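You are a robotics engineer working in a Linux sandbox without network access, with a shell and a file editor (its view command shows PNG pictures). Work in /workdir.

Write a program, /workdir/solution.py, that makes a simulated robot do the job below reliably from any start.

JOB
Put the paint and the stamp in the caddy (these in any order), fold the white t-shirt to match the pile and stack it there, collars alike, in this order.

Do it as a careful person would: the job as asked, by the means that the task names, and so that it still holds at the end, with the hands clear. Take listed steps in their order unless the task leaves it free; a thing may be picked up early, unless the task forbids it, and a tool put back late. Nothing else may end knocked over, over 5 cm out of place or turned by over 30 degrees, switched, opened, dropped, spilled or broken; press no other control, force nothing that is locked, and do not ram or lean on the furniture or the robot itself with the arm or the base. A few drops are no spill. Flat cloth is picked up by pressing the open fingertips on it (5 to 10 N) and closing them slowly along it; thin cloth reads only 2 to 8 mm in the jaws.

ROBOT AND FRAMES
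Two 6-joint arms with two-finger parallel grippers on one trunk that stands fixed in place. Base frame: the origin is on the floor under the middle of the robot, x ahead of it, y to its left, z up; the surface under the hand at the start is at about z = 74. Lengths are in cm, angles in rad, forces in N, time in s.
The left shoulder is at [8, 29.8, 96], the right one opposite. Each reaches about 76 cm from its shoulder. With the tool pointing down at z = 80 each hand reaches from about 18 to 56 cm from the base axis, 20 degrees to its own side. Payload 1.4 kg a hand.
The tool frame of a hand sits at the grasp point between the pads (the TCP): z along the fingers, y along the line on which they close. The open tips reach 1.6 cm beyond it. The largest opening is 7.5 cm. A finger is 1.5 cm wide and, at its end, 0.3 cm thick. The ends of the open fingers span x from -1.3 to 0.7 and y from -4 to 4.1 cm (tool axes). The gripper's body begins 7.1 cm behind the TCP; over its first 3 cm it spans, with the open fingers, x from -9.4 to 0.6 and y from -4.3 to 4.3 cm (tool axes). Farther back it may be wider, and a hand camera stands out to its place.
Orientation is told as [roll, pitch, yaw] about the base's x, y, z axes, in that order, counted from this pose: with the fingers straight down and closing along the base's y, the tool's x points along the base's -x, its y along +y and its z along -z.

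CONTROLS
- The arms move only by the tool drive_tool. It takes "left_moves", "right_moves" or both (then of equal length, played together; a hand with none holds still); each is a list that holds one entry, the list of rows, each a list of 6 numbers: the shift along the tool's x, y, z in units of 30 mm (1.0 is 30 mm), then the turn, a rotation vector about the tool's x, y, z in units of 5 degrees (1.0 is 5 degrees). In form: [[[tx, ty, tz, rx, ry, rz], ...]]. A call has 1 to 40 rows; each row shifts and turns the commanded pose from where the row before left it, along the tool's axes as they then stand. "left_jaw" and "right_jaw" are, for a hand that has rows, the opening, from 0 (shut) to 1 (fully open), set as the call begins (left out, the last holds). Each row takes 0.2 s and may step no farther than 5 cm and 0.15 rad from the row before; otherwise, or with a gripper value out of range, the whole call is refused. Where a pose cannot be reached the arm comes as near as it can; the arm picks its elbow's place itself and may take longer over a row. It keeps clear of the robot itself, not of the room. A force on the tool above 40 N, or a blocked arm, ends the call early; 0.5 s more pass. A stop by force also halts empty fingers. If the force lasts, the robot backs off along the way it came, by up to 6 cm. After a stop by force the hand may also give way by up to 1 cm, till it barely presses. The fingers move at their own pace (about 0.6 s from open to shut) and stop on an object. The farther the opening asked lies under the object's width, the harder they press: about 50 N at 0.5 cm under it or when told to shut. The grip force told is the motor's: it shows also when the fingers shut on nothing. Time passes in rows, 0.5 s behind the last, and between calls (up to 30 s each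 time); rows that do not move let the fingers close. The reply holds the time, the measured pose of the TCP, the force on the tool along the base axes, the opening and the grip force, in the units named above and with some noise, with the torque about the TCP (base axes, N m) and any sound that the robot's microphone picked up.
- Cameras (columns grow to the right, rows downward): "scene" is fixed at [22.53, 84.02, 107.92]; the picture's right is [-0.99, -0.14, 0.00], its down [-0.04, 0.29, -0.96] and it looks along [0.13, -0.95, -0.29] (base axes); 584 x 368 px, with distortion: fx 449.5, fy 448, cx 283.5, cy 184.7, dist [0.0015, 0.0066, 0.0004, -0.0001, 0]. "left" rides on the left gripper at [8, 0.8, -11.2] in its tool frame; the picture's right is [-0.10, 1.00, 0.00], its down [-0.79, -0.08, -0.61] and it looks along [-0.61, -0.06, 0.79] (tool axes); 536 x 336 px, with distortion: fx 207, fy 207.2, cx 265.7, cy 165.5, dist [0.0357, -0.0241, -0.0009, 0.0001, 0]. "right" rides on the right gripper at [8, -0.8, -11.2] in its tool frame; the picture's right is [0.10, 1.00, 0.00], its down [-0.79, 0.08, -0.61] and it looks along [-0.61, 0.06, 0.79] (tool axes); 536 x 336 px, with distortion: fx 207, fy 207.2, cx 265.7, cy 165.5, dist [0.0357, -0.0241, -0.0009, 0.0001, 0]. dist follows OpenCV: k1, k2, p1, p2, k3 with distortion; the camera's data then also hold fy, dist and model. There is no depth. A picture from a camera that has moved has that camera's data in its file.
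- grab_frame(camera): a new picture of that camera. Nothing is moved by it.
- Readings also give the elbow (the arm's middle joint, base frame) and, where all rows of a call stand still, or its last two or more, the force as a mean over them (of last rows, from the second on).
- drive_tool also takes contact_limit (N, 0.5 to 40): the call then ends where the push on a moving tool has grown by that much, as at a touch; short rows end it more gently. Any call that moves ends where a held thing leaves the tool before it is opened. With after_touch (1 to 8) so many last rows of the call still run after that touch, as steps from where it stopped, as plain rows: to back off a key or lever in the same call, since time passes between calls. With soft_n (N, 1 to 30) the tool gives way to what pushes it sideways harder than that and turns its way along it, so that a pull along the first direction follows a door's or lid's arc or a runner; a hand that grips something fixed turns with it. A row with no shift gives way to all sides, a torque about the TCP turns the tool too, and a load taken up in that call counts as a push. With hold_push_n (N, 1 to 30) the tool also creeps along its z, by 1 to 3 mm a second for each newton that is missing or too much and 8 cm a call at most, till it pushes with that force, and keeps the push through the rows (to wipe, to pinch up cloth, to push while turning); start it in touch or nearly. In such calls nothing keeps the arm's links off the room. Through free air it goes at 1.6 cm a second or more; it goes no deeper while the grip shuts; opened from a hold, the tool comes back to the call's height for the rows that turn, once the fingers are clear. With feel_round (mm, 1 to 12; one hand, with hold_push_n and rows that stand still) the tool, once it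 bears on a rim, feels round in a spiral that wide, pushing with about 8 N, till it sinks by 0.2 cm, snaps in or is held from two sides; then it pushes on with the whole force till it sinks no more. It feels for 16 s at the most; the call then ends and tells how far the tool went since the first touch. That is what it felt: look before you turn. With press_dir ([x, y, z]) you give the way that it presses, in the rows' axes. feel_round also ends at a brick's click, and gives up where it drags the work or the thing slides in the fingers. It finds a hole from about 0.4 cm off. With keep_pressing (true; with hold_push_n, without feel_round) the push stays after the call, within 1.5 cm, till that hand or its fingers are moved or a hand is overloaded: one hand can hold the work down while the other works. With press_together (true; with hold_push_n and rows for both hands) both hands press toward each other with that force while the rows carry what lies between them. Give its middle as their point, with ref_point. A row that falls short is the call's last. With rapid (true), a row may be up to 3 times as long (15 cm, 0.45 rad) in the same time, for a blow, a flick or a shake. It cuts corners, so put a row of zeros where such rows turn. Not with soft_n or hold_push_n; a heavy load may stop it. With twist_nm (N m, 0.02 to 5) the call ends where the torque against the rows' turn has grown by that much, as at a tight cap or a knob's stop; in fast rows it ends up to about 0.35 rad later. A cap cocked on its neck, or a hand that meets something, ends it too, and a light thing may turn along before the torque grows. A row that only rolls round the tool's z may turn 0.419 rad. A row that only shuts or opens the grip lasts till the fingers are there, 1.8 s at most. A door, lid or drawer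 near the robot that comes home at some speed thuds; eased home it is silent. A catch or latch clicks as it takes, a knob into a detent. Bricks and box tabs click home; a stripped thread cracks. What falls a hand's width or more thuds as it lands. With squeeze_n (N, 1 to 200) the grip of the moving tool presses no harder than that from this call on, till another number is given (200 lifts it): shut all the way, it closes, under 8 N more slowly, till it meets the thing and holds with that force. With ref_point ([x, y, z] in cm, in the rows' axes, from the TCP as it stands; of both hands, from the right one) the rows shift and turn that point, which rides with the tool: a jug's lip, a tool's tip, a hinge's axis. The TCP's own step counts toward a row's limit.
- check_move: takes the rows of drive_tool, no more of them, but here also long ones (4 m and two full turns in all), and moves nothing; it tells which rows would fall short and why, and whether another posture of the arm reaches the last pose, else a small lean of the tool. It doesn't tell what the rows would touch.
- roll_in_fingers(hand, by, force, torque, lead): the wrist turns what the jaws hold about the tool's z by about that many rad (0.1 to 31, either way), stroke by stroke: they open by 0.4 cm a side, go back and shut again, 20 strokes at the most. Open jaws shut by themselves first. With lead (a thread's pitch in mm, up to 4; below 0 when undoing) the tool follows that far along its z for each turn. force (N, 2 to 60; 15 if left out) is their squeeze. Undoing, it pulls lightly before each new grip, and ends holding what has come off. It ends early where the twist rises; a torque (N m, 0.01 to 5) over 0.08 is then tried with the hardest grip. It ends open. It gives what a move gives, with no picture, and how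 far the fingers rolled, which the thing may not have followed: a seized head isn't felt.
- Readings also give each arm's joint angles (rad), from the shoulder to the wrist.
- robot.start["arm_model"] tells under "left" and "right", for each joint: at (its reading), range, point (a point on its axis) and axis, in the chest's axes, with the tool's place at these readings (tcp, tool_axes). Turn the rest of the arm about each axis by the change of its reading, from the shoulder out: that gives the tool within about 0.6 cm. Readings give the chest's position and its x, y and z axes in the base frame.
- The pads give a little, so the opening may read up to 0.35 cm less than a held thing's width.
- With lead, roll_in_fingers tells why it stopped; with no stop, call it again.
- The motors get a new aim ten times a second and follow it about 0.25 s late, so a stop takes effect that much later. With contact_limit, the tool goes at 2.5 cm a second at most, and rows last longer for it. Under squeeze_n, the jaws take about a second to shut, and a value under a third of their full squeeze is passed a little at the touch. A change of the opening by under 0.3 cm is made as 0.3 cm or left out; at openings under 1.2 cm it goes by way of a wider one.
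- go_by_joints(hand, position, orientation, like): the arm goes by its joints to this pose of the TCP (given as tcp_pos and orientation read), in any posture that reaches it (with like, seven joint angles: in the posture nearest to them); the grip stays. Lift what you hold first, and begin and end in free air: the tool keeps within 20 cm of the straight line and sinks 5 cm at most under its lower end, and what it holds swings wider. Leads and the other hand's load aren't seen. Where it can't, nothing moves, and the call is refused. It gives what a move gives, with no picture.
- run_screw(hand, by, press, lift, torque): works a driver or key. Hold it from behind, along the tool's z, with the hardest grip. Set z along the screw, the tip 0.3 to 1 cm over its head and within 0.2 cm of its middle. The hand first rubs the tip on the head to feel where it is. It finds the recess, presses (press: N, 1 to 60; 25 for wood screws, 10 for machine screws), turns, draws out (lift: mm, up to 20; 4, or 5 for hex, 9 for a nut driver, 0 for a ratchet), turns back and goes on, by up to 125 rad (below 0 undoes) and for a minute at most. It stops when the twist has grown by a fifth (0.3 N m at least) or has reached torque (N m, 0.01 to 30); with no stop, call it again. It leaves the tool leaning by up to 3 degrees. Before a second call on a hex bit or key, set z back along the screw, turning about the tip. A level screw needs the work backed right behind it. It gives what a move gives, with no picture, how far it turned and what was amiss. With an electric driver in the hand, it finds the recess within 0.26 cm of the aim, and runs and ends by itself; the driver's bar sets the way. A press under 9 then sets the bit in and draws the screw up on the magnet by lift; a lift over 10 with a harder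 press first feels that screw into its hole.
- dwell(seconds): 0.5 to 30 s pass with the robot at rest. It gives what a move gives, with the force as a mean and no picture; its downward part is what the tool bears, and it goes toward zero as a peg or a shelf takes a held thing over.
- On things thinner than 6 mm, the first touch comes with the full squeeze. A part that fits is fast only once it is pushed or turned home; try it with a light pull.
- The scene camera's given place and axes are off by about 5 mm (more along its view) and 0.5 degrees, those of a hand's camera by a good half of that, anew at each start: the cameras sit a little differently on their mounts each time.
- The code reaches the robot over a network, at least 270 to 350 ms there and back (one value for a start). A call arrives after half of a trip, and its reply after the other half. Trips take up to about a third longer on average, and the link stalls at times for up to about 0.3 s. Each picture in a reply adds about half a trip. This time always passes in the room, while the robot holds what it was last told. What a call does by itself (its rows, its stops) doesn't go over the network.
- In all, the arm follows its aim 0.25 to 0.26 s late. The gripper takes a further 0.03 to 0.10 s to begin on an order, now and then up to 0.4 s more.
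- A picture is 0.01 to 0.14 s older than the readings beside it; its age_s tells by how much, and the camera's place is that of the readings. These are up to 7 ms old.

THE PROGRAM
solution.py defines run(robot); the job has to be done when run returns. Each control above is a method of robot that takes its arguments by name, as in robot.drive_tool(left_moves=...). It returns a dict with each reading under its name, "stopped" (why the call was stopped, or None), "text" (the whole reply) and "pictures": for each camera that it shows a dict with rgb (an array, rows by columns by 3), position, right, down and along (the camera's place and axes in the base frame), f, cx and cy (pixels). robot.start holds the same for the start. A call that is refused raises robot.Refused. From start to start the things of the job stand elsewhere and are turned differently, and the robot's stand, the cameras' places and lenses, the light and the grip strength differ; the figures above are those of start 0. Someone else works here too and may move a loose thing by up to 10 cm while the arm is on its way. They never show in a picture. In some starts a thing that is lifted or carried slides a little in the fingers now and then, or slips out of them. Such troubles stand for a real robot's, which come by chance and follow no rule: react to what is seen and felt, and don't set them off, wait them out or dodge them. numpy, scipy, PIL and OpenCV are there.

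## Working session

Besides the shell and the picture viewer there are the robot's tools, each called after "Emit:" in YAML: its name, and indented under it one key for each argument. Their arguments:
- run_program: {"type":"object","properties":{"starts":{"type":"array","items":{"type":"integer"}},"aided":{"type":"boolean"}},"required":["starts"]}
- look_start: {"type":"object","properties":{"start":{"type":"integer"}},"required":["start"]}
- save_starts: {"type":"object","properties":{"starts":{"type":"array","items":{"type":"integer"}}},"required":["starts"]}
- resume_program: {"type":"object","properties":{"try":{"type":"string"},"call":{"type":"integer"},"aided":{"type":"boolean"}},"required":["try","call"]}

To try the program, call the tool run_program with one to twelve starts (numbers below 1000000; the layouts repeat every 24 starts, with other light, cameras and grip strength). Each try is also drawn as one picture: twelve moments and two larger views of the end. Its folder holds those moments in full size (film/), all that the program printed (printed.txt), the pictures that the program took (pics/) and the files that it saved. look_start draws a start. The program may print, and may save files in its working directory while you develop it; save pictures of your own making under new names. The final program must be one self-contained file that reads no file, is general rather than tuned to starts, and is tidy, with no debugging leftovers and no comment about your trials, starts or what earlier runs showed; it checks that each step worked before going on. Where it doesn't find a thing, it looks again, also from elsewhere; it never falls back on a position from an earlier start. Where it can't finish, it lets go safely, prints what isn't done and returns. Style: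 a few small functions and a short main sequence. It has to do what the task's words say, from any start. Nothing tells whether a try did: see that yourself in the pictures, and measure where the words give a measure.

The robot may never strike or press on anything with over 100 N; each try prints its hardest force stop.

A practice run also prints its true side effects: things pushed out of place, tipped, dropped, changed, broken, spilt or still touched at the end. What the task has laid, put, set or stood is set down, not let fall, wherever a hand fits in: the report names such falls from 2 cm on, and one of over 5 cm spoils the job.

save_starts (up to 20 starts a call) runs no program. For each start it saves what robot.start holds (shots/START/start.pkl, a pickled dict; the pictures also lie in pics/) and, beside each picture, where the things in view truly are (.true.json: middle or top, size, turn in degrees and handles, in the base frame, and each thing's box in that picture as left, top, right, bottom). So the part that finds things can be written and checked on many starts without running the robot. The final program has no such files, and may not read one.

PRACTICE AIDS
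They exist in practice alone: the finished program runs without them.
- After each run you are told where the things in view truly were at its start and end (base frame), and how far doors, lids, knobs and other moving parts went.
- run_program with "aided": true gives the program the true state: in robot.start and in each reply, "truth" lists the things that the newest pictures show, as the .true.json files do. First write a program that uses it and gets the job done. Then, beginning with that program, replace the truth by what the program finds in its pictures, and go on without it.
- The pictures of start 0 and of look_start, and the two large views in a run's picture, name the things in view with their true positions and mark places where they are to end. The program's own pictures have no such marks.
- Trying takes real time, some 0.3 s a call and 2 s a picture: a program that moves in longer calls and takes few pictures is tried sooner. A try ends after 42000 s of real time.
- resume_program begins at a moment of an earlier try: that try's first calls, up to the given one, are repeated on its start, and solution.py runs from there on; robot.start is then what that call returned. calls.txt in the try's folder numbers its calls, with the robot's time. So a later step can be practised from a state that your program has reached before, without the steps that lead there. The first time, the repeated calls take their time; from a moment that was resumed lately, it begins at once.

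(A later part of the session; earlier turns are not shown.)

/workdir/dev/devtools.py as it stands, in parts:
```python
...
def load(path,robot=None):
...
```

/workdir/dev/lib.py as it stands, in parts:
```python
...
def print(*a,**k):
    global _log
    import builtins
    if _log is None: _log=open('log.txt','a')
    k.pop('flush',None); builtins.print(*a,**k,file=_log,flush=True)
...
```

```bash
cd /workdir/dev; cat p5_things.py p6_stow.py
```

```text
# ---------------------------------------------------------------- finding the rigid things

def rounded_box(half_length, half_width, corner, height):
    arcs = np.arange(0.1, 6.3, np.pi / 12)
    outline = np.sign(way(arcs).T) * [half_length - corner, half_width - corner] + corner * way(arcs).T
    return np.column_stack([outline, np.full(len(arcs), height)])


def turned_shape(*rings):
    return np.vstack([rounded_box(radius, radius, radius, height) for radius, height in rings])


class Kind:
    """What a thing looks like: its colour, the hull of its coloured parts, its half width and height."""

    def __init__(self, name, colour, hull, radius, height, loose=False):
        self.name, self.colour, self.hull = name, colour, hull
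        self.radius, self.height, self.loose = radius, height, loose


PAINT = Kind("paint", scarlet, turned_shape((1.5, 0), (1.5, 5.2), (1.1, 5.8)), 1.5, 9.4, loose=True)
STAMP = Kind("stamp", wooden, turned_shape((1.9, 0), (1.9, 1.3), (1.4, 5), (0.8, 6.1)), 1.9, 6.2, loose=True)
CADDY = Kind("caddy", teal, np.vstack([rounded_box(6.3, 4.05, 1, 0), rounded_box(6.5, 4.25, 1, 3.5)]), 4.25, 3.5)
PILE = Kind("pile", yellow, np.vstack([rounded_box(11.5, 9.5, 0.7, h) for h in (0.3, 3.9)]), 9.5, 4.2)


class Thing:
    """A rigid thing where it was seen: the middle of its footprint and the heading of its long side."""

    def __init__(self, kind, place, lying=False):
        self.kind, self.xy, self.yaw, self.lying = kind, np.array(place[:2]), place[2], lying
        self.stretch = np.array([*place[3:], 1, 1, 1])[:3]
        self.misfit = np.inf

    def hull(self):
        points = self.kind.hull * self.stretch
        if self.lying:
            points = (points - 3.1 * UP) @ turn([0, -np.pi / 2, 0]) + self.kind.radius * UP
        return points @ turn(-UP * self.yaw) + at(self.xy, 0)

    def posts(self):
        """Upright cylinders (x, y, radius, height) that stand for it as an obstacle."""
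        kind = self.kind
        if not kind.loose:
            length, width = np.abs(kind.hull[:, :2]).max(0) - 2
            posts = [(a, b, 2.1, kind.height) for a in np.linspace(-length, length, 5) for b in (-width, 0, width)]
        elif self.lying:
            posts = [(a, 0, kind.radius if a < 2 else 0.8, 2 * kind.radius) for a in (-1.4, 1.4, kind.height - 3.9)]
        else:
            posts = [(0, 0, kind.radius, kind.height)]
        return np.array([(*(self.xy + a * way(self.yaw) + b * perp(way(self.yaw))), r, h) for a, b, r, h in posts])


def coloured(view, kind):
    """The pixels that may show a kind: the print on the pile and the stamp's red rubber don't count."""
    hues = view.hues()
    mask = kind.colour(hues) * view.clear
    if kind.loose:
        mask = mask * (cv2.blur(1.0 * yellow(hues), (25, 25)) < 0.2)
    if kind is PAINT:
        labels = cv2.connectedComponents(mask)[1]
        rims = cv2.dilate(labels.astype(np.uint16), np.ones((9, 9))) * (labels == 0)
        wood, rim = (np.bincount(rims.ravel(), w.ravel(), labels.max() + 1) for w in (wooden(hues), rims > 0))
        mask = mask * (wood < 0.25 * rim + 1)[labels]
    return mask


def likely_place(views, kind, table):
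    """Where most views show the colour of a kind, with little of it round about."""
    grid, height, votes, count = table.grid, min(0.6 * kind.height, 4.5), 0.0, 0.3
    for view in views:
        eye = view.camera()[0]
        behind = eye[:2] + (grid.xy - eye[:2]) * (eye[2] - TABLE) / (eye[2] - TABLE - height)
        on_table = grid.value(table.inside, behind) > 0.5
        votes = votes + on_table * view.sample(coloured(view, kind), grid.points(height))
        count = count + on_table * view.sample(view.clear, grid.points(height))
    near, round_about = (cv2.GaussianBlur(votes / count, (0, 0), k * kind.radius / grid.cell) for k in (0.6, 2.5))
    score = near - round_about
    return grid.place(np.unravel_index(np.argmax(score), score.shape)) if score.max() > 0.08 else None


def tangents(view, kind, xy):
    """Directions in the picture and how far the thing near xy reaches along them, where its edge is in sight."""
    hues, mask = view.hues(), coloured(view, kind)
    reach = 4.5 if kind.loose else kind.radius
    near = np.column_stack(view.pixels(turned_shape((reach, 0), (reach, min(kind.height, 6))) + at(xy, 0)))
    if np.abs(near).max() >= 999:
        return None
    region = cv2.fillConvexPoly(np.zeros_like(mask), cv2.convexHull(near.astype(np.int32)), 1) > 0
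    labels = cv2.connectedComponents(mask)[1]
    within = np.bincount(labels[region], minlength=labels.max() + 1) * (np.arange(labels.max() + 1) > 0)
    keep = (within > max(6, 0.02 * within.max())) & (within > (0.5 if kind.loose else 0) * np.bincount(labels.ravel()))
    pixels = np.argwhere(keep[labels])[:, ::-1]
    if not len(pixels):
        return None
    hidden = (view.clear == 0) | (hues[..., 2] < -1.9)
    hidden = cv2.dilate(hidden.astype(np.uint8), np.ones((7, 7))) > 0
    corners = cv2.convexHull(pixels.astype(np.int32))[:, 0]
    directions = way(np.arange(24) * np.pi / 12).T
    ends = corners[np.argmax(corners @ directions.T, 0)]
    seen = ~hidden[ends[:, 1], ends[:, 0]]
    return (directions[seen], (ends * directions).sum(1)[seen] + 0.5) if seen.sum() >= 5 else None


def find(views, kind, table):
    """The place at which a kind's hull fits its outline in the views best; None if it isn't in sight."""
    xy = likely_place(views, kind, table)
    sights = [(v, v.camera(), tangents(v, kind, xy)) for v in views] if xy is not None else []
    sights = [s for s in sights if s[2] is not None]
    if not sights:
        return None

    def misfit(place, lying):
        hull = Thing(kind, place, lying).hull()
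        gaps = [((np.column_stack(view.pixels(hull, camera, float)) @ directions.T).max(0) - ends) / 207
                * min(np.linalg.norm(hull[0] - camera[0]), 30) for view, camera, (directions, ends) in sights]
        return np.concatenate(gaps + [np.array(place[3:]) - 1])

    starts = [(yaw, bool(kind.loose)) for yaw in np.arange(0, 6, 1.57) / (1 if kind.loose else 2)]
    found = []
    for yaw, lying in [(0.0, False)] * bool(kind.loose) + starts:
        fit = least_squares(misfit, [*xy, yaw] + [1, 1, 1] * (kind is PILE), args=(lying,), loss="soft_l1",
                            f_scale=0.2, max_nfev=25, ftol=1e-3)
        found.append(Thing(kind, fit.x, lying))
        found[-1].misfit = np.mean(np.minimum(np.abs(fit.fun), 1.5)) + 0.08 * lying
    return min(found, key=lambda thing: thing.misfit)


class Table:
    """The table top as far as it was seen: how far inside its edge each place lies."""

    def __init__(self, views):
        self.grid = Grid((-15, -90), (90, 65), 0.5)
        hues, seen = from_above(views, self.grid, 0)
        cells = np.argwhere(largest(self.grid.opened(bare(hues) & (seen > 0), 1.5)))
        top = cv2.fillConvexPoly(np.zeros(seen.shape, np.uint8), cv2.convexHull(cells[:, ::-1].astype(np.int32)), 1)
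        self.inside = -self.grid.distance(np.pad(top[1:-1, 1:-1], 1) > 0)


# ---------------------------------------------------------------- the paint and the stamp

def look_at(rig, xy, twists=(-0.6, 0.6)):
    """Pictures of a place from above, taken by the nearer hand."""
    hand, views = nearer(xy), []
    for twist in twists:
        pose = vantage(rig, hand, xy, twist=twist)
        if pose is not None:
            rig.travel({hand: pose, other(hand): parked(other(hand))}, jaws={hand: 7.5})
            views.append(rig.look(hand))
    return views


def locate(rig, table, kind, near=None):
    """Look for a thing near a place, then all over the table, and note it as an obstacle."""
    for attempt in range(4):
        if near is None:
            thing = find(tour(rig), kind, table)
        else:
            thing = find(look_at(rig, near), kind, table)
            if thing and thing.misfit < 0.6 and np.linalg.norm(thing.xy - near) < (5 if attempt < 2 else 15):
                rig.obstacles[kind.name] = thing.posts()
                return thing
        near = thing.xy if thing else None
    raise Failed(f"the {kind.name} was not found")


def margin_in(caddy, thing):
    """How far a thing stays from the caddy's walls, on their inside."""
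    posts = thing.posts()
    inside = np.abs((posts[:, :2] - caddy.xy) @ turn(UP * caddy.yaw)[:2, :2])
    return ([6.0, 3.8] - inside - posts[:, 2:3]).min()


def berth(caddy, thing, stowed):
    """The thing as it is to end in the caddy: clear of the walls and of what is there, and toward an end."""
    def worth(goal):
        gaps = [np.linalg.norm(a[:2] - b[:2]) - a[2] - b[2] for a in goal.posts() for t in stowed for b in t.posts()]
        return min([margin_in(caddy, goal), 1.2] + [0.5 * gap for gap in gaps]) + 0.02 * np.linalg.norm(goal.xy - caddy.xy)

    yaw = caddy.yaw + np.pi * (np.cos(caddy.yaw - thing.yaw) < 0)
    spots = [caddy.xy + a * way(yaw) + b * perp(way(yaw)) for a in np.arange(-3.6, 3.7, 0.3) for b in np.arange(-1.5, 1.6, 0.5)]
    return max((Thing(thing.kind, [*xy, yaw], thing.lying) for xy in spots), key=worth)


def holds_for(rig, thing, goal):
    """The hand, and its poses at the thing and at its goal, that leave the most room."""
    height = thing.kind.radius + 0.3 if thing.lying else 4.7
    plans = []
    for hand in HANDS:
        for tilt in np.arange(0, 0.85, 0.14):
            def worth(xy, yaw):
                poses = [(at(xy, height + lift), attitude(yaw, tilt)) for lift in (0.4, 7)]
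                return min(0.15, *[rig.room(hand, pose, 5.5) for pose in poses]) - 0.02 * abs(wrap(yaw - azimuth(hand, xy)))

            if thing.lying:
                yaws = max([(thing.yaw + k, goal.yaw + k) for k in (0, np.pi)],
                           key=lambda pair: min(worth(thing.xy, pair[0]), worth(goal.xy, pair[1])))
            else:
                yaws = [max(azimuth(hand, t.xy) + np.arange(-1.5, 1.6, 0.5), key=lambda yaw: worth(t.xy, yaw))
                        for t in (thing, goal)]
            room = min(worth(thing.xy, yaws[0]), worth(goal.xy, yaws[1]))
            plans.append((room - 0.05 * tilt, hand, height, tilt, yaws))
    return max(plans, key=lambda plan: plan[0])[1:]


def carry(rig, hand, thing, goal, height, tilt, yaws):
    """Take a held thing to above its goal, no higher than what stands in the way asks for."""
    posts = np.vstack(list(rig.obstacles.values()))
    ends = [wrap(yaw - azimuth(hand, t.xy)) + azimuth(hand, t.xy) for yaw, t in zip(yaws, (thing, goal))]
    poses = []
    for share in np.linspace(0, 1, 2 + int(np.linalg.norm(goal.xy - thing.xy) / 3)):
        xy, R = thing.xy + share * (goal.xy - thing.xy), attitude(ends[0] + share * (ends[1] - ends[0]), tilt)
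        near = np.linalg.norm(posts[:, :2] - xy, axis=1) - posts[:, 2] < 10
        poses.append((at(xy, height + 1.8 + posts[near, 3].max(initial=0)), R))
    return rig.move({hand: poses}, step=3.5)


def pick_up(rig, hand, thing, height, R):
    """Look once more from just above a thing and take it; false if it has moved or isn't held."""
    rig.travel({hand: (at(thing.xy, 13), R), other(hand): parked(other(hand))}, jaws={hand: 7.5})
    seen = find([rig.look(hand)], thing.kind, rig.table)
    if not seen or np.linalg.norm(seen.xy - thing.xy) > 2 or seen.misfit > 0.6:
        return False
    thing.xy = (thing.xy + seen.xy) / 2
    grasp = at(thing.xy, height), R
    if not rig.move({hand: [(at(thing.xy, 13), R), grasp]}, step=2, jaws={hand: 6.2}):
        return False
    rig.settle({hand: grasp}, 0.4)
    rig.grip({hand: 0}, rows=6, squeeze_n=16)
    return 1.6 < rig.opening(hand) < 4.3


def put_in_caddy(rig, thing, caddy, stowed):
    """One go at taking a thing to the caddy and setting it down in it."""
    goal = berth(caddy, thing, stowed)
    del rig.obstacles[thing.kind.name]
    walls = rig.obstacles.pop("caddy")
    hand, height, tilt, yaws = holds_for(rig, thing, goal)
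    rig.obstacles["caddy"] = walls
    held = pick_up(rig, hand, thing, height, attitude(yaws[0], tilt))
    width = rig.opening(hand)
    for _ in range(3):
        if not (held and carry(rig, hand, thing, goal, height, tilt, yaws) and rig.opening(hand) > 1.4):
            break
        seen = find([rig.look(hand)], CADDY, rig.table)
        if seen and seen.misfit < 0.6 and np.linalg.norm(seen.xy - caddy.xy) > 1.5:
            thing.xy, yaws[0], caddy = goal.xy, yaws[1], seen
            goal = berth(caddy, thing, [])
            continue
        R = attitude(yaws[1], tilt)
        rig.settle({hand: (at(goal.xy, rig.pose(hand)[0][2] - TABLE), R)}, 0.3)
        rig.move({hand: [(at(goal.xy, height + 1.5), R)]}, step=1.5)
        rig.move({hand: [(at(goal.xy, height - 0.1), R)]}, step=0.6, pressing=True)
        break
    rig.grip({hand: min(width + 1.6, 7.5)}, squeeze_n=200)
    p, R = rig.pose(hand)
    rig.move({hand: [(at(p, 13.5), R)]}, step=2.5)
    return p[:2]


def stow(rig, things):
    """Put the stamp and the paint in the caddy, and see that they are in it."""
    for _ in range(8):
        caddy = things[CADDY]
        stowed = [things[k] for k in (STAMP, PAINT) if margin_in(caddy, things[k]) > -1.5]
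        waiting = [things[k] for k in (STAMP, PAINT) if things[k] not in stowed]
        if not waiting:
            return
        kind = waiting[0].kind
        place = put_in_caddy(rig, waiting[0], caddy, stowed)
        things[kind] = locate(rig, rig.table, kind, place)
        things[CADDY] = locate(rig, rig.table, CADDY, caddy.xy)
    raise Failed("the paint and the stamp are not both in the caddy")
```

```bash
cd /workdir/dev; cat p7_cloth.py p8_plan.py
```

```text
# ---------------------------------------------------------------- handling cloth

STIFFNESS = np.array([9000.0, 9000.0, 3000.0])


class Missed(Exception):
    """A hand did not get where it was to go, or has no cloth in it."""


def tips_at(xy, height, R):
    """The pose that has the lowest point of the shut fingertips at a height over a place."""
    return at(xy, height + 0.8 * abs(R[2, 0])) - R @ [-0.3, 0, TIP], R


def tips(rig, hand):
    p, R = rig.pose(hand)
    return p + R @ [-0.3, 0, TIP] - (TABLE + 0.8 * abs(R[2, 0])) * UP


def pressed(hand, pose, force):
    """The aim at which the soft joints push straight down with a force at a read pose."""
    q = joints(hand, *pose)[0]
    links, R = chain(hand, q)
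    levers = (pose[0] - links[:3])[:, :2] @ way(q[0])
    bent, bent_axes = chain(hand, q + np.r_[0, force * levers / STIFFNESS, 0, 0])
    return pose[0] + bent[-1] - links[-1], bent_axes @ R.T @ pose[1]


def pinch_attitude(rig, hand, xy, yaw, leeway=0.0, height=0.0):
    """Worth and tool axes of a pinch with level fingertips that shut across a heading, give or take a leeway."""
    best = -np.inf, None
    for off in np.linspace(-leeway, leeway, 1 + 2 * int(leeway / 0.25)):
        for turned in (yaw + off, yaw + off + np.pi):
            twist = abs(wrap(turned - azimuth(hand, xy)))
            for tilt in np.arange(-0.24, 0.8, 0.12) if twist < 2.1 else []:
                R = attitude(turned, tilt)
                room = min(rig.room(hand, tips_at(xy, height + h, R)) for h in (0, 5))
                worth = min(room, 0.12) - 0.01 * twist - 0.03 * abs(off) - 0.05 * abs(tilt - 0.3)
                best = max(best, (worth, R), key=lambda pair: pair[0])
    return best


def expect(rig, places, within):
    for hand, place in places.items():
        if np.linalg.norm(tips(rig, hand) - place) > within:
            raise Missed(f"the {hand} hand fell short")


def pinch(rig, spots, width=3.5, force=6.0, height=0.0):
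    """Press open fingertips on cloth, shut them and lift a little; spots hold a place and tool axes for each hand."""
    above = {h: tips_at(xy, height + 6, R) for h, (xy, R) in spots.items()}
    idle = {h: parked(h) for h in HANDS if h not in spots and not holding(rig, h)}
    rig.travel(above | idle, jaws={h: width for h in spots})
    expect(rig, {h: [*xy, height + 6] for h, (xy, R) in spots.items()}, 2.5)
    rig.move({h: [tips_at(xy, height + 2, R)] for h, (xy, R) in spots.items()}, step=2.5)
    touch = {h: rig.as_read(h, tips_at(xy, height, R)) for h, (xy, R) in spots.items()}
    rig.drive({h: [between(rig.aim[h], p, 0.5), p] + [pressed(h, p, force * k / 3) for k in (1, 2, 3)]
               for h, p in touch.items()}, pressing=True)
    rig.grip({h: 0 for h in spots}, rows=1)
    rig.move({h: [tips_at(xy, height + 2.5, R)] for h, (xy, R) in spots.items()}, step=1.2)
    if not all(holding(rig, h) for h in spots):
        raise Missed("a pinch is empty")


def holding(rig, hand):
    return 0.1 < rig.opening(hand) < 2.4


def twist_of(hand, pose):
    """How far a tool is turned about its own axis from its arm's heading."""
    across = perp(way(azimuth(hand, pose[0]))) @ (pose[1] @ DOWN)[:2]
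    return float(np.arctan2(across[0], across[1]))


def carrying_pose(rig, hand, point, twist, lean):
    """The pose with the fingertips at a point (x, y, height), leaning outward as wished if it can."""
    bearing, tilts = azimuth(hand, point), np.arange(-0.4, 1.9, 0.08)
    poses = [tips_at(point, point[2], attitude(bearing + twist, tilt, bearing)) for tilt in tilts]
    worth = [min(rig.room(hand, pose, 0), 0.1) - 0.02 * abs(tilt - lean) for tilt, pose in zip(tilts, poses)]
    return poses[int(np.argmax(worth))]


def sweep(rig, paths, yaws=None, lean=0.3, step=3.5, within=5.0, **options):
    """Carry what the hands hold along paths of (x, y, height), in step; yaws are those at the end."""
    paths = {h: np.vstack([tips(rig, h), path]) for h, path in paths.items()}
    lengths = np.max([np.linalg.norm(np.diff(path, axis=0), axis=1) for path in paths.values()], 0)
    marks = np.r_[0, np.cumsum(lengths)]
    stops = np.concatenate([np.linspace(a, b, 2 + int((b - a) / 12))[1:] for a, b in zip(marks, marks[1:])])
    goals = {}
    for hand, path in paths.items():
        first = twist_of(hand, rig.pose(hand))
        last = np.clip(wrap(yaws[hand] - azimuth(hand, path[-1])) if yaws else first, -1.8, 1.8)
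        goals[hand] = [carrying_pose(rig, hand, [np.interp(s, marks, c) for c in path.T],
                                     first + (last - first) * s / marks[-1], lean) for s in stops]
    rig.move(goals, step=step, swing=0.14, **options)
    expect(rig, {h: path[-1] for h, path in paths.items()}, within)
    if not all(holding(rig, h) for h in paths):
        raise Missed("the cloth has slipped out")


def let_go(rig, hands, width=3.5):
    rig.grip({h: width for h in hands}, rows=1)
    rig.move({h: [raised(h, rig.pose(h), rig.pose(h)[0][2] + 8)] for h in hands})


# ---------------------------------------------------------------- seeing the shirt

class Sight:
    """The shirt from above."""

    def __init__(self, rig, views, near, height=0.5):
        self.views, self.grid = views, Grid(np.array(near[:2]) - 42, np.array(near[:2]) + 42, 0.25)
        self.hues, self.seen = from_above(views, self.grid, height)
        self.on_table = rig.table.grid.value(rig.table.inside, self.grid.xy) > 0.3
        cloth = self.grid.opened(white(self.hues) & (self.seen > 0) & self.on_table, 0.5)
        self.mask = ndimage.binary_fill_holes(largest(self.grid.closed(cloth, 0.75)))
        self.cells = self.grid.xy[self.mask]
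        self.area = len(self.cells) * self.grid.cell ** 2
        self.middle = self.cells.mean(0) if self.area else np.array(near[:2])

    def blind_spot(self):
        """The middle of the largest patch on or beside the shirt that no picture shows well."""
        blind = (self.grid.distance(self.mask) < 2) & (self.seen < 0.011) & self.on_table & (self.grid.xy[..., 0] > 18)
        blind = largest(blind)
        return self.grid.xy[blind].mean(0) if blind.sum() * self.grid.cell ** 2 > 3 else None

    def corner(self, direction, near=None, inset=1.9):
        """Where to pinch the corner that sticks out farthest in a direction, and the heading in which it points."""
        cells = self.cells if near is None else self.cells[np.linalg.norm(self.cells - near, axis=1) < 8]
        if not len(cells):
            raise Missed("no cloth where it was expected")
        tip = cells[cells @ direction > (cells @ direction).max() - 0.3].mean(0)
        outward = unit(tip - self.cells[np.linalg.norm(self.cells - tip, axis=1) < 4.5].mean(0))
        return tip - inset * outward, heading(outward)


def see_shirt(rig, near, height=0.5):
    """Take pictures until the whole shirt has been seen."""
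    views, spot = [], near
    for twist in (0.0, 0.0, 0.7, -0.7, 0.0, 1.2, -1.2):
        hand = nearer(spot)
        pose = vantage(rig, hand, spot, 36, twist)
        if pose is not None:
            rig.travel({hand: pose, other(hand): parked(other(hand))}, jaws={hand: 7.5})
            views.append(rig.look(hand))
        sight = Sight(rig, views, near, height)
        spot = sight.blind_spot()
        if spot is None:
            break
    return sight


# ---------------------------------------------------------------- choosing where to work

class Site:
    """A frame on the table, or an array of them."""

    def __init__(self, origin, angle):
        self.origin, self.angle = np.asarray(origin, float), angle
        self.ahead = np.stack([np.cos(angle), np.sin(angle)], -1)
        self.aside = self.ahead[..., ::-1] * [-1, 1]

    def __call__(self, ahead, aside):
        return self.origin + ahead * self.ahead + aside * self.aside

    def local(self, xy):
        return np.stack([(xy - self.origin) @ self.ahead, (xy - self.origin) @ self.aside], -1)


def off_shelf(xy):
    x, y = xy[..., 0] - 16, abs(xy[..., 1]) - 43.5
    return np.hypot(np.maximum(x, 0), np.maximum(y, 0)) + np.minimum(np.maximum(x, y), 0)


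class Space:
    """By how many cm places on the table are free, or within the reach of a hand."""

    def __init__(self, rig):
        self.grid, self.inside = rig.table.grid, rig.table.inside
        posts = np.vstack(list(rig.obstacles.values()))
        self.clear = (np.linalg.norm(self.grid.xy[..., None, :] - posts[:, :2], axis=-1) - posts[:, 2]).min(-1)
        self.open = np.minimum.reduce([self.inside, self.clear - 1, off_shelf(self.grid.xy) - 2])

    def free(self, xy):
        return self.grid.value(self.open + 30, xy) - 30

    def reach(self, hand, xy, height=0.0):
        radius = np.linalg.norm(xy - BASE[hand][:2], axis=-1)
        margins = [np.interp(height, [0, 8, 45, 60], [64, 72, 71, 61]) - radius, radius - 18, off_shelf(xy) - 7]
        return np.minimum.reduce(margins + [self.grid.value(self.clear, xy) - 5] * (height < 12))

    def uncrossed(self, places):
        """How much wider the two arms stay apart than they must, seen from above."""
        left, right = ([BASE[h][:2] + share * (places[h] - BASE[h][:2]) for share in (0.4, 0.6, 0.8, 1)] for h in HANDS)
        return np.min([np.linalg.norm(a - b, axis=-1) for a in left for b in right], 0) - 17

    def both_reach(self, a, b):
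        """The margin of a pinch at two places at once, by whichever hands do it better."""
        return np.max([np.min([self.reach("left", p), self.reach("right", q), self.uncrossed({"left": p, "right": q})], 0)
                       for p, q in ((a, b), (b, a))], 0)

    def best(self, margins):
        """The site that leaves the widest margins, and the least of them."""
        x, y, angle = np.meshgrid(np.arange(10, 78, 2.0), np.arange(-74, 56, 2.0), np.arange(36) * np.pi / 18)
        sites = Site(np.column_stack([x.ravel(), y.ravel()]), angle.ravel())
        margins = np.array(margins(sites))
        k = np.argmin(np.exp(-np.clip(margins, -60, 60) / 2.5).sum(0))
        return Site(sites.origin[k], sites.angle[k]), margins[:, k].min()
```

```bash
cd /workdir/dev; cat e6.py devtools.py x0_begin.py; cat mm.py crop.py seq.sh
```

```text
# template: (along from hem, across)
HALF=np.array([(0,16.5),(13,16.5),(26,16.5),(24,22.5),(33,25),(38,16.5),(41,6)])
OUTLINE=np.vstack([HALF,HALF[::-1]*[1,-1]])
CORNER={'h':(0,16.5),'H':(0,-16.5),'s':(33,-25),'S':(33,25)}
def hung(a,b):
    """template points as (distance below the held line, along the line from its middle toward a)"""
    a,b=np.array(CORNER[a],float),np.array(CORNER[b],float); u=unit(a-b); m=(a+b)/2
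    f=lambda p: np.stack([abs((np.asarray(p)-m)@perp(u)),(np.asarray(p)-m)@u],-1)
    return f
def trail(rig,hand,run=36):
    sp=Space(rig); pk=other(hand)
    def margins(s):
        return [sp.reach(hand,s(0,0),56),sp.reach(hand,s(run,0),56-run)]+[sp.reach(pk,s(a,0))-3 for a in(2,12)]+[sp.free(s(a,b)) for a,b in((-3,0),(10,10),(10,-10),(run,8),(run,-8))]+[sp.uncrossed({hand:s(run,0),pk:s(a,0)}) for a in(4,12)]
    site,m=sp.best(margins); log('trail',hand,site.origin,site.angle,m)
    p=tips(rig,hand)
    sweep(rig,{hand:[(*(p[:2]+site(0,0))/2,45),(*site(0,0),57)]},{hand:azimuth(hand,site(0,0))})
    snap(rig,'scene',f's{rig.robot.n}')
    sweep(rig,{hand:[(*site(8,0),50),(*site(run,0),57-run)]})
    me=tips(rig,hand); views=[]; near=site(8,0)
    for k in range(3):
        poses=[p for tw in(0,.6,-.6,1.2,-1.2) for d in(32,) for p in[vantage(rig,pk,near,d,tw)] if p is not None]
        pose=max(poses,key=lambda p:min(6,apart({pk:p,hand:rig.pose(hand)})))
        rig.travel({pk:pose},jaws={pk:7.5}); views.append(rig.look(pk))
        sh=Sight(rig,views,near); xy,yaw=sh.corner(-site.ahead)
        if np.linalg.norm(xy-near)<7: break
        near=xy
    length=np.linalg.norm(xy-me[:2])+me[2]
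    t=draw(rig,sh,f'o{rig.robot.n}',[(xy,yaw)]); log('LENGTH',length,'tip',xy,'hand',me)
    pinch(rig,{pk:(xy,pinch_attitude(rig,pk,xy,yaw,1.0)[1])})
    return length
def draw(rig,sh,name,spots=()):
    g=sh.grid; im=gridlines(show(sh.hues,sh.seen),g); t=rig.robot.shirt()
    if t:
        for k,p in enumerate(t['own_corners']+[t['neck']]): cv2.putText(im,'hHsSn'[k],np.array(topx(g,p))+[-3,3],0,.35,(255,0,0))
        log('TRUTH',name,t['own_corners'],t['neck'],t['lies_open'],t['top_z'],'area',sh.area,{k:v for k,v in t.items() if k not in('name','centre','corners','top_z','own_corners','lies_open','neck','box')})
    for xy,yaw in spots: cv2.line(im,topx(g,xy+1.75*perp(way(yaw))),topx(g,xy-1.75*perp(way(yaw))),(0,0,255),1)
    cv2.imwrite(name+'.png',im); save(name,(rig,sh.views,t)); return t
def spread(rig,f,nominal,length,nxt=None,left_side=None):
    """f maps template->(below, along toward the left hand's corner)"""
    sp=Space(rig); best=None
    for sg in (1,-1) if left_side is None else (left_side,):
        P=lambda s,p: s(-f(p)[0],sg*f(p)[1])
        def margins(s):
            ends=lambda d:{'left':s(-d,sg*nominal/2),'right':s(-d,-sg*nominal/2)}
            m=[sp.reach(h,xy,z) for d,z in((length+6,length+3),(0,0)) for h,xy in ends(d).items()]+[sp.uncrossed(ends(d)) for d in(0,length+6)]
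            m+=[sp.free(P(s,p)) for p in OUTLINE]+[sp.free(P(s,(20,0)))]+[sp.free(s(-length-5,b)) for b in(-10,10)]
            if nxt: m+=[sp.both_reach(*[P(s,CORNER[c]) for c in nxt])]
            else: m+=[np.maximum(*[sp.reach(h,P(s,c)) for h in HANDS]) for c in CORNER.values()]+[sp.reach('right',P(s,(19,0)))-10]
            return m
        site,m=sp.best(margins)
        if best is None or m>best[0]: best=m,site,sg
    m,site,sg=best; log('spread',site.origin,site.angle,sg,m)
    pair=lambda gap,*pts:{h:[(*site(-d,k*sg*gap/2),z) for d,z in pts] for h,k in zip(HANDS,(1,-1))}
    a,b=tips(rig,'left'),tips(rig,'right'); gap=max(min(np.linalg.norm(a-b),nominal-4),nominal-9)
    top=(length+6,length+4)
    yaws={}
    for h,k in zip(HANDS,(1,-1)):
        y=heading(site.ahead+k*sg*site.aside); yaws[h]=y+np.pi*(abs(wrap(y-azimuth(h,site(0,k*sg*gap/2))))>np.pi/2)
    goal=pair(gap,top)
    sweep(rig,{h:[(*(0.75*tips(rig,h)[:2]+0.25*np.array(goal[h][0][:2])),max(tips(rig,h)[2],length*0.7)),goal[h][0]] for h in HANDS},yaws,within=9)
    while True:
        got=np.linalg.norm(tips(rig,'left')-tips(rig,'right')); log('gap',gap,got)
        if gap-got>2.6 or gap>nominal+8: break
        gap+=3.5; sweep(rig,pair(gap,top),pressing=True,within=9)
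    snap(rig,'scene',f's{rig.robot.n}'); t=rig.robot.shirt(); log('HUNG',t and (t['own_corners'],t['neck']))
    sweep(rig,pair(got+0.5,(length-4,length-6),(5,3),(0,1.0)),yaws,pressing=True)
    let_go(rig,HANDS)
    return site(-length/2,0)
def take_two(rig,sh,spots):
    sp=Space(rig)
    order=max((spots,spots[::-1]),key=lambda o:min(sp.reach('left',o[0][0]),sp.reach('right',o[1][0]),sp.uncrossed({'left':o[0][0],'right':o[1][0]})))
    pinch(rig,{h:(xy,pinch_attitude(rig,h,xy,yaw,1.0)[1]) for h,(xy,yaw,*_) in zip(HANDS,order)})
    return order
def named(t): return {k:np.array(p[:2]) for k,p in zip('hHsSn',t['own_corners']+[t['neck']])}
def unfold(rig,c,V):
    sh=see_shirt(rig,c); t=draw(rig,sh,'o0')
    ex=unit(named(t)['n']-t['centre'][:2])
    xy,yaw=sh.corner([unit(ex-0.4*perp(ex)),perp(ex),-ex][V%3])
    hand='left' if V%2 else 'right'
    if Space(rig).reach(hand,xy)<3: hand=other(hand)
    pinch(rig,{hand:(xy,pinch_attitude(rig,hand,xy,yaw,1.0)[1])})
    for k in range(3):
        if trail(rig,hand)>47: break
        if k<2: let_go(rig,[hand]); rig.travel({hand:parked(hand)}); hand=other(hand)
    snap(rig,'scene',f's{rig.robot.n}'); t=rig.robot.shirt()
    held=['hHsS'[int(np.argmin(np.linalg.norm(np.array(t['own_corners'])-[0,0,74]-tips(rig,h),axis=1)))] for h in HANDS]; log('HELD',held)
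    if set(held) not in({'h','s'},{'H','S'},{'s','S'}): held=['h','s']
    if set(held)!={'s','S'}:
        c=spread(rig,hung(*held),49,31,'sS')
        sh=see_shirt(rig,c); C=named(rig.robot.shirt())
        spots=[sh.corner(unit(C[k]-sh.middle),C[k])+(k,) for k in 'sS']; draw(rig,sh,f'o{rig.robot.n}',[s[:2] for s in spots])
        held=[s[2] for s in take_two(rig,sh,spots)]
    c=spread(rig,hung(*held),45,34,'hH')
    for k in range(2):
        sh=see_shirt(rig,c); C=named(rig.robot.shirt()); down=unit(C['h']+C['H']-C['s']-C['S'])
        spots=[sh.corner(unit(down+unit(C[k]-C[k.swapcase()])),C[k],1.5)+(k,) for k in 'hH']; draw(rig,sh,f'o{rig.robot.n}',[s[:2] for s in spots])
        held=[s[2] for s in take_two(rig,sh,spots)]
        c=spread(rig,hung(*held),29,39,None,1 if held[0]=='h' else -1)
        sh=see_shirt(rig,c); t=draw(rig,sh,f'o{rig.robot.n}')
        if t['lies_open']>0.8: return sh,t
    raise Failed('not open')
def turn_over(rig,edge,inward,dist,mode,rest=1.2,width=None,hands=HANDS):
    """edge point, unit inward, distance of the edge from the fold line"""
    inset,w,eff={'E1':(0.6,4.0,2.6),'E2':(2.2,3.2,3.8),'R':(1.3,3.2,2.0)}[mode]; w=width or w
    xy=edge+inset*inward; yaw=heading(inward)+(0 if mode=='R' else np.pi/2); d=dist-eff
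    goal=edge+(dist+d-0.8)*inward; sp=Space(rig)
    hand=max(hands,key=lambda h:min(sp.reach(h,xy),sp.reach(h,goal)+3,12)+20*pinch_attitude(rig,h,xy,yaw)[0])
    worth,R=pinch_attitude(rig,hand,xy,yaw,0.3); log('turn_over',mode,hand,xy,goal,worth)
    pinch(rig,{hand:(xy,R)},w)
    top=min(0.6*d+2,12)
    sweep(rig,{hand:[(*(xy+s*(goal-xy)),z) for s,z in((0.3,top),(0.7,top),(1,rest+1),(1,rest))]},{hand:heading(R[:,1])-np.pi/2},lean=0.15,step=2.5)
    let_go(rig,[hand],3.0)
def fold(rig,sh,t,V,things):
    C=named(t); hem=(C['h']+C['H'])/2; site=Site(hem,heading((C['s']+C['S'])/2-hem)); L=site.local(sh.cells)
    lo=np.percentile(L[abs(L[:,1])<13,0],0.7); hi=L[:,0].max(); mid=L[(L[:,0]>lo+6)&(L[:,0]<lo+16),1]; mid=(mid.max()+mid.min())/2
    site=Site(site(0,mid),site.angle); log('frame',site.origin,site.angle,lo,hi,mid)
    mode=['E1','E2','R'][V//2%3]
    for sg in(1,-1):
        for part in (('sleeve','hem') if V%2==0 else ('hem','sleeve')):
            L=site.local(sh.cells)*[1,sg]
            band=L[L[:,0]>hi-20] if part=='sleeve' else L[abs(L[:,0]-lo-4)<1]
            e=band[band[:,1]>band[:,1].max()-(2 if part=='sleeve' else 0.3)]; a=e[:,0].mean(); b=band[abs(band[:,0]-a)<1,1].max()
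            if b>10.5: turn_over(rig,site(a,sg*b),-sg*site.aside,b-9,mode)
            sh=see_shirt(rig,sh.middle); t=draw(rig,sh,f'f{rig.robot.n}')
    L=site.local(sh.cells); lo=L[abs(L[:,1])<2,0].min(); hi=L[:,0].max()
    m2=['E1','R'][V//6%2]
    turn_over(rig,site(lo,0),site.ahead,hi-21.5-lo,m2,2.2,7 if m2=='R' else 5)
    sh=see_shirt(rig,sh.middle,1.0); t=draw(rig,sh,f'f{rig.robot.n}')
    L=site.local(sh.cells); lo=L[abs(L[:,1])<4,0].min(); band=L[L[:,0]<lo+6,1]; xy=site(lo+1.0,(band.max()+band.min())/2)
    pile=things[PILE]; tp=[x for x in rig.robot.piles if x['centre'][2]>76][0]; collar=np.radians(tp['yaw']+90); goal=Site(tp['centre'][:2],collar); hand='right'
    y0=min((site.angle+np.pi/2,site.angle-np.pi/2),key=lambda y:max(abs(wrap(y-azimuth(hand,xy))),abs(wrap(y+collar-site.angle-np.pi-azimuth(hand,goal(-11,0))))))
    R=max((attitude(y0,tl) for tl in np.arange(-.24,.5,.12)),key=lambda R:min(0.1,rig.room(hand,tips_at(xy,0,R),6))+0.05*R[2,2]*-1)
    log('crease',xy,y0,rig.room(hand,tips_at(xy,0,R),6))
    pinch(rig,{hand:(xy,R)},6.0,5.0)
    y1=y0+collar-site.angle-np.pi
    sweep(rig,{hand:[(*(xy+5*site.ahead),14),(*(xy+15*site.ahead),29)]},{hand:y0},lean=0)
    snap(rig,'scene',f's{rig.robot.n}')
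    sweep(rig,{hand:[(*goal(13,0),29)]},{hand:y1},lean=0)
    snap(rig,'scene',f's{rig.robot.n}')
    sweep(rig,{hand:[(*goal(5,0),20),(*goal(-6,0),9),(*goal(-10,0),5.5)]},{hand:y1},lean=0,step=2)
    let_go(rig,[hand],5)
    rig.table.inside+=0
    sh=see_shirt(rig,goal.origin,5.0); t=draw(rig,sh,f'f{rig.robot.n}')
def run(robot):
    rig,things,c=begin(robot); V=variant()
    rig.obstacles.pop('shirt')
    try:
        for k in range(2):
            try: sh,t=unfold(rig,c,V+k); break
            except Missed as e:
                log('MISSED',e); let_go(rig,HANDS); c=np.array(rig.robot.shirt()['centre'][:2]) if rig.robot.shirt() else c
        else: return
        fold(rig,sh,t,V,things)
    except Exception as e:
        import traceback; log(traceback.format_exc()); print('EXC',e)


# ---- development only
import time as _time, pickle as _pickle, builtins as _b, os as _os
np.set_printoptions(precision=2, suppress=True, linewidth=200)
def log(*a):
    with open('log.txt','a') as f: _b.print(*a,file=f)
class Spy:
    def __init__(s,robot):
        s._r=robot; s.start=robot.start; s.Refused=robot.Refused; s.n=0; s.t0=_time.time(); s.truth=robot.start.get('truth'); s.rig=None; s.tag=''; s.piles=[]; s.last=None
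    def __getattr__(s,name):
        def f(**kw):
            r=getattr(s._r,name)(**kw); s.n+=1
            if r.get('truth'):
                s.truth=r['truth']; s.piles=[t for t in s.truth if 'yellow' in t['name'] and t['centre'][2]>76] or s.piles; s.last=next((t for t in s.truth if t['name'].startswith('white')),s.last)
            if 'left_tcp_pos' in r:
                hs=[h for h in HANDS if h+'_moves' in kw] or HANDS
                extra=[l[:170] for l in r['text'].split('\n') if not l.startswith(('left_','right_','t:','chest','left joints','right joints'))]
                def P(h):
                    R=Rotation.from_euler('xyz',r[h+'_orientation']).as_matrix()@DOWN
                    return corrected(h,(np.array(r[h+'_tcp_pos']),R),s.rig.error[h])[0] if s.rig else 0
                import inspect
                who='/'.join(fr.function for fr in inspect.stack(0)[1:7][::-1] if fr.function not in('drive','run','<module>','f','_run_code','_run_module_as_main'))
                log(f"#{s.n} t={r['t']} w={_time.time()-s.t0:.0f} {who[-40:]}",*[f"| {h[0]} {P(h)} F{r[h+'_force']} o{r[h+'_opening']} g{r[h+'_gripper_force']}" for h in hs],*extra)
            return r
        return f
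    def shirt(s):
        return s.last
def _strip(o):
    import copy
    return o
def save(name,obj):
    class P(_pickle.Pickler):
        def persistent_id(s,o):
            return 'robot' if isinstance(o,Spy) else 'K'+o.name.upper() if isinstance(o,Kind) else None
        def reducer_override(s,o):
            if type(o).__module__==Rig.__module__ and not isinstance(o,type) and hasattr(o,'__dict__') and not callable(o):
                d=dict(o.__dict__)
                if isinstance(o,View):
                    for k in('shade','rgb','clear','known_hues'): d.pop(k)
                if isinstance(o,Rig): d['now']={k:v for k,v in d['now'].items() if k!='pictures'}
                if isinstance(o,Grid): d['shape']=d.pop('xy').shape[:2]
                if isinstance(o,Table): d['inside']=d['inside'].astype('f2')
                return (dict,(),None,None,iter(list(d.items())+[('__cls__',type(o).__name__)]))
            return NotImplemented
    with open(name+'.pkl','wb') as f: P(f).dump(obj)
def load(path,robot=None):
    class U(_pickle.Unpickler):
        def persistent_load(s,pid): return robot if pid=='robot' else globals()[pid[1:]]
    memo={}; views=[]
    def fix(o):
        if id(o) in memo: return memo[id(o)]
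        if isinstance(o,dict) and '__cls__' in o:
            c=globals()[o['__cls__']]; n=c.__new__(c); memo[id(o)]=n
            n.__dict__.update({k:fix(v) for k,v in o.items() if k!='__cls__'})
            if c is View: views.append(n)
            if c is Grid and 'shape' in o: n.xy=n.low+n.cell*np.stack(np.meshgrid(*map(np.arange,n.shape),indexing='ij'),-1)
            if c is Table: n.inside=n.inside.astype(float)
            return n
        if isinstance(o,dict): return {k:fix(v) for k,v in o.items()}
        if isinstance(o,(list,tuple)): return type(o)(fix(v) for v in o)
        return o
    raw=U(open(path,'rb')).load(); out=fix(raw)
    for v in views:
        rgb=np.asarray(v.lens['rgb'],np.float32)+4; v.shade=np.log(rgb.mean(2)); v.rgb=cv2.GaussianBlur(rgb,(0,0),0.8); v.clear=v.unhidden(); v.known_hues=None
    return out
def show(hues,seen=None):
    """hue raster -> BGR picture with x up, y left"""
    r,b,l=np.moveaxis(hues,-1,0); c=np.stack([b+0.1,0*r,r+0.36],-1); c=np.exp(c-c.max(-1,keepdims=True)+l[...,None]+5.2)
    im=np.clip(c*1.15,0,255).astype('u1')
    if seen is not None: im[seen<=0]=0
    return np.ascontiguousarray(im[::-1,::-1])
def topx(grid,xy):
    i,j=(np.asarray(xy)[:2]-grid.low)/grid.cell; H,W=grid.xy.shape[:2]
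    return int(round(W-1-j)),int(round(H-1-i))
def gridlines(im,grid,step=10):
    hi=grid.xy[-1,-1]
    for x in np.arange(np.ceil(grid.low[0]/step)*step,hi[0],step):
        for y in np.arange(np.ceil(grid.low[1]/step)*step,hi[1],step):
            cv2.circle(im,topx(grid,(x,y)),1,(0,0,0),-1)
        cv2.putText(im,f'{x:.0f}',(0,topx(grid,(x,0))[1]+4),0,.35,(0,255,0))
    for y in np.arange(np.ceil(grid.low[1]/step)*step,hi[1],step): cv2.putText(im,f'{y:.0f}',(topx(grid,(0,y))[0]-8,im.shape[0]-3),0,.35,(0,255,0))
    return im
def snap(rig,cam,name):
    cv2.imwrite(name+'.png',rig.robot.grab_frame(camera=cam)['pictures'][cam]['rgb'][:,:,::-1])

_look=Rig.look
def _look2(rig,hand):
    v=_look(rig,hand); _os.makedirs('v',exist_ok=True); save(f'v/{rig.robot.n:03d}',v); return v
Rig.look=_look2

def begin(robot):
    robot=Spy(robot); rig=Rig(robot); robot.rig=rig
    views,left=survey(rig); log('left over',left)
    rig.table=Table(views)
    things={k:find(views,k,rig.table) for k in (PILE,CADDY,STAMP,PAINT)}
    for k,t in things.items():
        if t is None or t.misfit>0.6: things[k]=t=locate(rig,rig.table,k,t and t.xy)
        rig.obstacles[k.name]=t.posts(); log(k.name,t.xy,t.yaw,t.lying,t.misfit)
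    g=rig.table.grid; hues,seen=from_above(views,g,2)
    heap=largest(g.opened(white(hues)&(seen>0)&(rig.table.inside>1),1.5))
    rig.obstacles['shirt']=np.array([(*xy,1.5,6) for xy in g.xy[::5,::5][heap[::5,::5]]])
    save('survey',(rig,views))
    try: stow(rig,things)
    except Failed as e: print('FAILED',e)
    return rig,things,g.xy[heap].mean(0)

def variant(): return int(_os.getcwd().split('start')[-1])//24

#!/usr/bin/env python3
"""montage: mm.py out cols scale files..."""
import sys,cv2,numpy as np,os
out,cols,sc=sys.argv[1],int(sys.argv[2]),float(sys.argv[3])
ims=[]
if os.path.exists(out): os.remove(out)
for f in sys.argv[4:]:
    if not os.path.exists(f): continue
    im=cv2.imread(f); im=cv2.resize(im,None,fx=sc,fy=sc,interpolation=cv2.INTER_CUBIC if sc>1 else cv2.INTER_AREA)
    cv2.putText(im,os.path.basename(f)[:-4] if len(set(map(os.path.dirname,sys.argv[4:])))==1 else f.split('/')[1][4:]+' '+os.path.basename(f)[:-4],(4,14),0,0.5,(0,255,255),1); ims.append(im)
H=max(i.shape[0] for i in ims);W=max(i.shape[1] for i in ims)
R=-(-len(ims)//cols);M=np.zeros((R*H,cols*W,3),np.uint8)
for k,i in enumerate(ims): M[k//cols*H:k//cols*H+i.shape[0],k%cols*W:k%cols*W+i.shape[1]]=i
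cv2.imwrite(out,M)
#!/usr/bin/env python3
"""crop.py cols scale half files: crop top views round the white cloth"""
import sys,cv2,numpy as np,os
from scipy import ndimage
cols,sc,half=int(sys.argv[1]),float(sys.argv[2]),int(float(sys.argv[3])*4)
T=[]
for f in sys.argv[4:]:
    im=cv2.imread(f)
    if im is None: continue
    b,g,r=im.astype(int).transpose(2,0,1); m=(abs(r-g)<22)&(abs(b-g)<22)&(g>110); m=ndimage.binary_opening(m,iterations=3); l,n=ndimage.label(m); c=(168,168)
    if n:
        sz=[((l==k)*np.exp(-((np.indices(l.shape)-168)**2).sum(0)/2e4)).sum() for k in range(1,n+1)]; p=np.argwhere(l==1+np.argmax(sz)); c=(p.min(0)+p.max(0))//2
    P=cv2.copyMakeBorder(im,half,half,half,half,0)[c[0]:c[0]+2*half,c[1]:c[1]+2*half]
    P=cv2.resize(P,None,fx=sc,fy=sc,interpolation=cv2.INTER_CUBIC if sc>1 else cv2.INTER_AREA)
    cv2.putText(P,f.split('/')[-2].split('start')[-1]+' '+os.path.basename(f)[:-4],(4,14),0,0.5,(0,255,255),1); T.append(P)
while len(T)%cols: T.append(T[0]*0)
cv2.imwrite('/workdir/dev/v.png',np.vstack([np.hstack(T[i:i+cols]) for i in range(0,len(T),cols)]))
#!/bin/bash
# seq.sh run start pattern
ls /workdir/runs/$1_start$2/ | grep -E "^$3[0-9]+\.png" | sort -k1.2n | sed "s|^|runs/$1_start$2/|"
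```

```bash
cd /workdir; ls runs | tr '\n' ' '; ls; ls shots | head -30; nproc; free -g; df -h /workdir | tail -1; cat shots/0/pics/*scene.true.json 2>/dev/null | head -c 2500
```

```text
002_start1 004_start0 005_start0 006_start0 006_start12 006_start18 006_start20 007_start0 007_start1 007_start17 007_start18 007_start19 007_start4 008_start0 008_start19 008_start21 008_start22 008_start3 008_start5 008_start7 009_start0 009_start1 009_start12 009_start17 009_start18 009_start19 009_start21 009_start22 009_start3 009_start4 009_start5 009_start7 010_start112 010_start136 010_start16 010_start160 010_start184 010_start40 010_start64 010_start88 011_start112 011_start136 011_start16 011_start160 011_start184 011_start40 011_start64 011_start88 012_start112 012_start136 012_start16 012_start160 012_start40 012_start64 012_start88 013_start112 013_start136 013_start16 013_start160 013_start184 013_start208 013_start232 013_start256 013_start280 013_start40 013_start64 013_start88 014_start280 015_start232 __pycache__
dev
pics
runs
shots
solution.py
start0
0
1
10
11
12
13
14
15
16
17
18
19
2
20
21
22
23
3
4
5
6
7
8
9
2
               total        used        free      shared  buff/cache   available
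Mem:               3           0           3           0           0           3
Swap:              0           0           0
/dev/vda        252G  4.4G   77G   6% /
{"time_s": 0.0, "things": [{"name": "paint", "centre": [44.8, 23.9, 78.7], "size": [3.0, 3.0, 9.4], "yaw": 163.0, "tilt": 0, "foot_top_z": [74.0, 83.4], "box": [187, 219, 208, 273]}, {"name": "caddy", "top": [38.0, 33.5, 74.4], "size": [7.6, 12.0], "yaw": -90.0}, {"name": "stamp", "centre": [54.6, 10.1, 77.1], "size": [3.8, 3.8, 6.2], "yaw": -127.0, "tilt": 0, "foot_top_z": [74.0, 80.2], "box": [161, 205, 182, 241]}, {"name": "white t-shirt", "centre": [32.8, -11.3, 76.2], "corners": [[21.8, -9.5, 75.5], [30.2, -20.5, 75.7], [43.9, -11.6, 75.0], [31.2, 1.4, 74.5]], "top_z": 80.5, "own_corners": [[27.3, -12.0, 74.3], [33.4, -10.9, 74.2], [34.0, -18.2, 74.1], [32.2, 1.0, 74.2]], "lies_open": 0.22, "neck": [38.3, -9.4, 74.2], "box": [250, 171, 348, 224]}, {"name": "caddy", "centre": [38.0, 33.5, 75.7], "size": [8.5, 13.0, 3.5], "yaw": -90.0, "tilt": 0, "foot_top_z": [74.0, 77.5], "box": [167, 272, 277, 334]}, {"name": "folded yellow t-shirt", "centre": [44.7, -33.7, 77.1], "size": [18.9, 22.9, 2.1], "yaw": -68.0, "tilt": 0, "foot_top_z": [76.1, 78.2], "box": [223, 153, 309, 178]}, {"name": "folded yellow t-shirt", "centre": [45.6, -32.9, 75.0], "size": [18.9, 22.9, 2.1], "yaw": -71.0, "tilt": 0, "foot_top_z": [73.8, 76.2], "box": [221, 167, 281, 186]}]}
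```

View /workdir/start0/pics/000_scene.png

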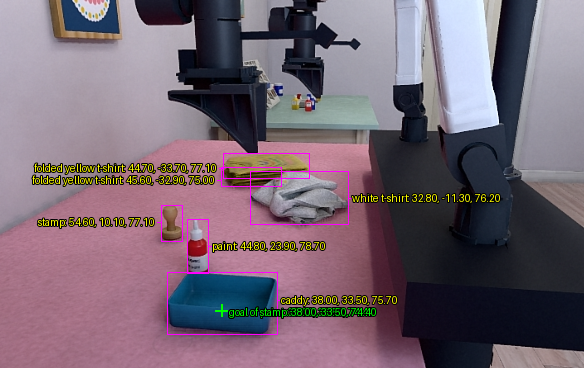

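```bash
cd /workdir/dev; cat lay.py; python3 - <<'E'
import pickle,numpy as np
L=pickle.load(open('layouts.pkl','rb'))
print(type(L), len(L))
k=list(L.keys())[0] if isinstance(L,dict) else 0
print(L[k])
E
```

```text
import json,glob,numpy as np,cv2,pickle
S=3.0
def px(p): return (int((70-p[1])*S),int((90-p[0])*S))
tiles=[];ALL={}
for s in range(24):
    T={}
    for f in glob.glob(f'/workdir/shots/{s}/pics/*.true.json'):
        for t in json.load(open(f))['things']:
            if 'centre' in t: T[t['name']+(str(int(t['centre'][2]>76)) if 'yellow' in t['name'] else '')]=t
    ALL[s]=T
    im=np.full((int(100*S),int(155*S),3),255,'u1')
    for b in((6,30),(6,-30)):
        cv2.circle(im,px(b),int(52*S),(200,200,200),1);cv2.circle(im,px(b),int(65*S),(150,150,150),1)
    cv2.rectangle(im,px((16,43.5)),px((-10,-43.5)),(60,60,60),-1)
    for n,t in T.items():
        if 'white' in n:
            cv2.polylines(im,[np.array([px(c) for c in t['corners']])],True,(0,0,0),1); cv2.line(im,px(t['centre']),px(t['neck']),(0,0,0),1); continue
        a=np.radians(t['yaw']);R=np.array([[np.cos(a),-np.sin(a)],[np.sin(a),np.cos(a)]])
        c=np.array(t['centre'][:2]);h=np.array(t['size'][:2])/2
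        col={'p':(0,0,255),'s':(0,100,160),'c':(160,130,0),'f':(0,200,220)}[n[0]]
        cv2.fillPoly(im,[np.array([px(c+R@(h*k)) for k in([1,1],[1,-1],[-1,-1],[-1,1])])],col)
        if n[0]=='f': cv2.circle(im,px(c+R@[0,9]),4,(0,0,0),1)
    for x in range(20,90,10):
        for y in range(-70,70,10): cv2.circle(im,px((x,y)),0,(0,0,0),-1)
    cv2.putText(im,str(s),(5,20),0,.7,(0,0,255),2); cv2.rectangle(im,(0,0),(im.shape[1]-1,im.shape[0]-1),(0,0,0))
    tiles.append(im)
pickle.dump(ALL,open('layouts.pkl','wb'))
cv2.imwrite('v.png',np.vstack([np.hstack(tiles[i:i+4]) for i in range(0,24,4)]))
<class 'dict'> 24
{'paint': {'name': 'paint', 'centre': [44.8, 23.9, 78.7], 'size': [3.0, 3.0, 9.4], 'yaw': 163.0, 'tilt': 0, 'foot_top_z': [74.0, 83.4], 'box': [236, 126, 256, 164]}, 'stamp': {'name': 'stamp', 'centre': [54.6, 10.1, 77.1], 'size': [3.8, 3.8, 6.2], 'yaw': -127.0, 'tilt': 0, 'foot_top_z': [74.0, 80.2]}, 'white t-shirt': {'name': 'white t-shirt', 'centre': [32.8, -11.3, 76.2], 'corners': [[21.8, -9.5, 75.5], [30.2, -20.5, 75.7], [43.9, -11.6, 75.0], [31.2, 1.4, 74.5]], 'top_z': 80.5, 'own_corners': [[27.3, -12.0, 74.3], [33.4, -10.9, 74.2], [34.0, -18.2, 74.1], [32.2, 1.0, 74.2]], 'lies_open': 0.22, 'neck': [38.3, -9.4, 74.2], 'box': [-53, -21, 89, 144]}, 'caddy': {'name': 'caddy', 'centre': [38.0, 33.5, 75.7], 'size': [8.5, 13.0, 3.5], 'yaw': -90.0, 'tilt': 0, 'foot_top_z': [74.0, 77.5], 'box': [274, 47, 339, 140]}, 'folded yellow t-shirt1': {'name': 'folded yellow t-shirt', 'centre': [44.7, -33.7, 77.1], 'size': [18.9, 22.9, 2.1], 'yaw': -68.0, 'tilt': 0, 'foot_top_z': [76.1, 78.2], 'box': [-52, 101, 18, 200]}, 'folded yellow t-shirt0': {'name': 'folded yellow t-shirt', 'centre': [45.6, -32.9, 75.0], 'size': [18.9, 22.9, 2.1], 'yaw': -71.0, 'tilt': 0, 'foot_top_z':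 [73.8, 76.2], 'box': [-52, 83, 31, 194]}}
```

```bash
cd /workdir; python3 dev/crop.py 6 1.0 30 $(dev/seq.sh 013 280 '[of]') $(dev/seq.sh 013 232 '[of]')
```

```text
(no output)
```

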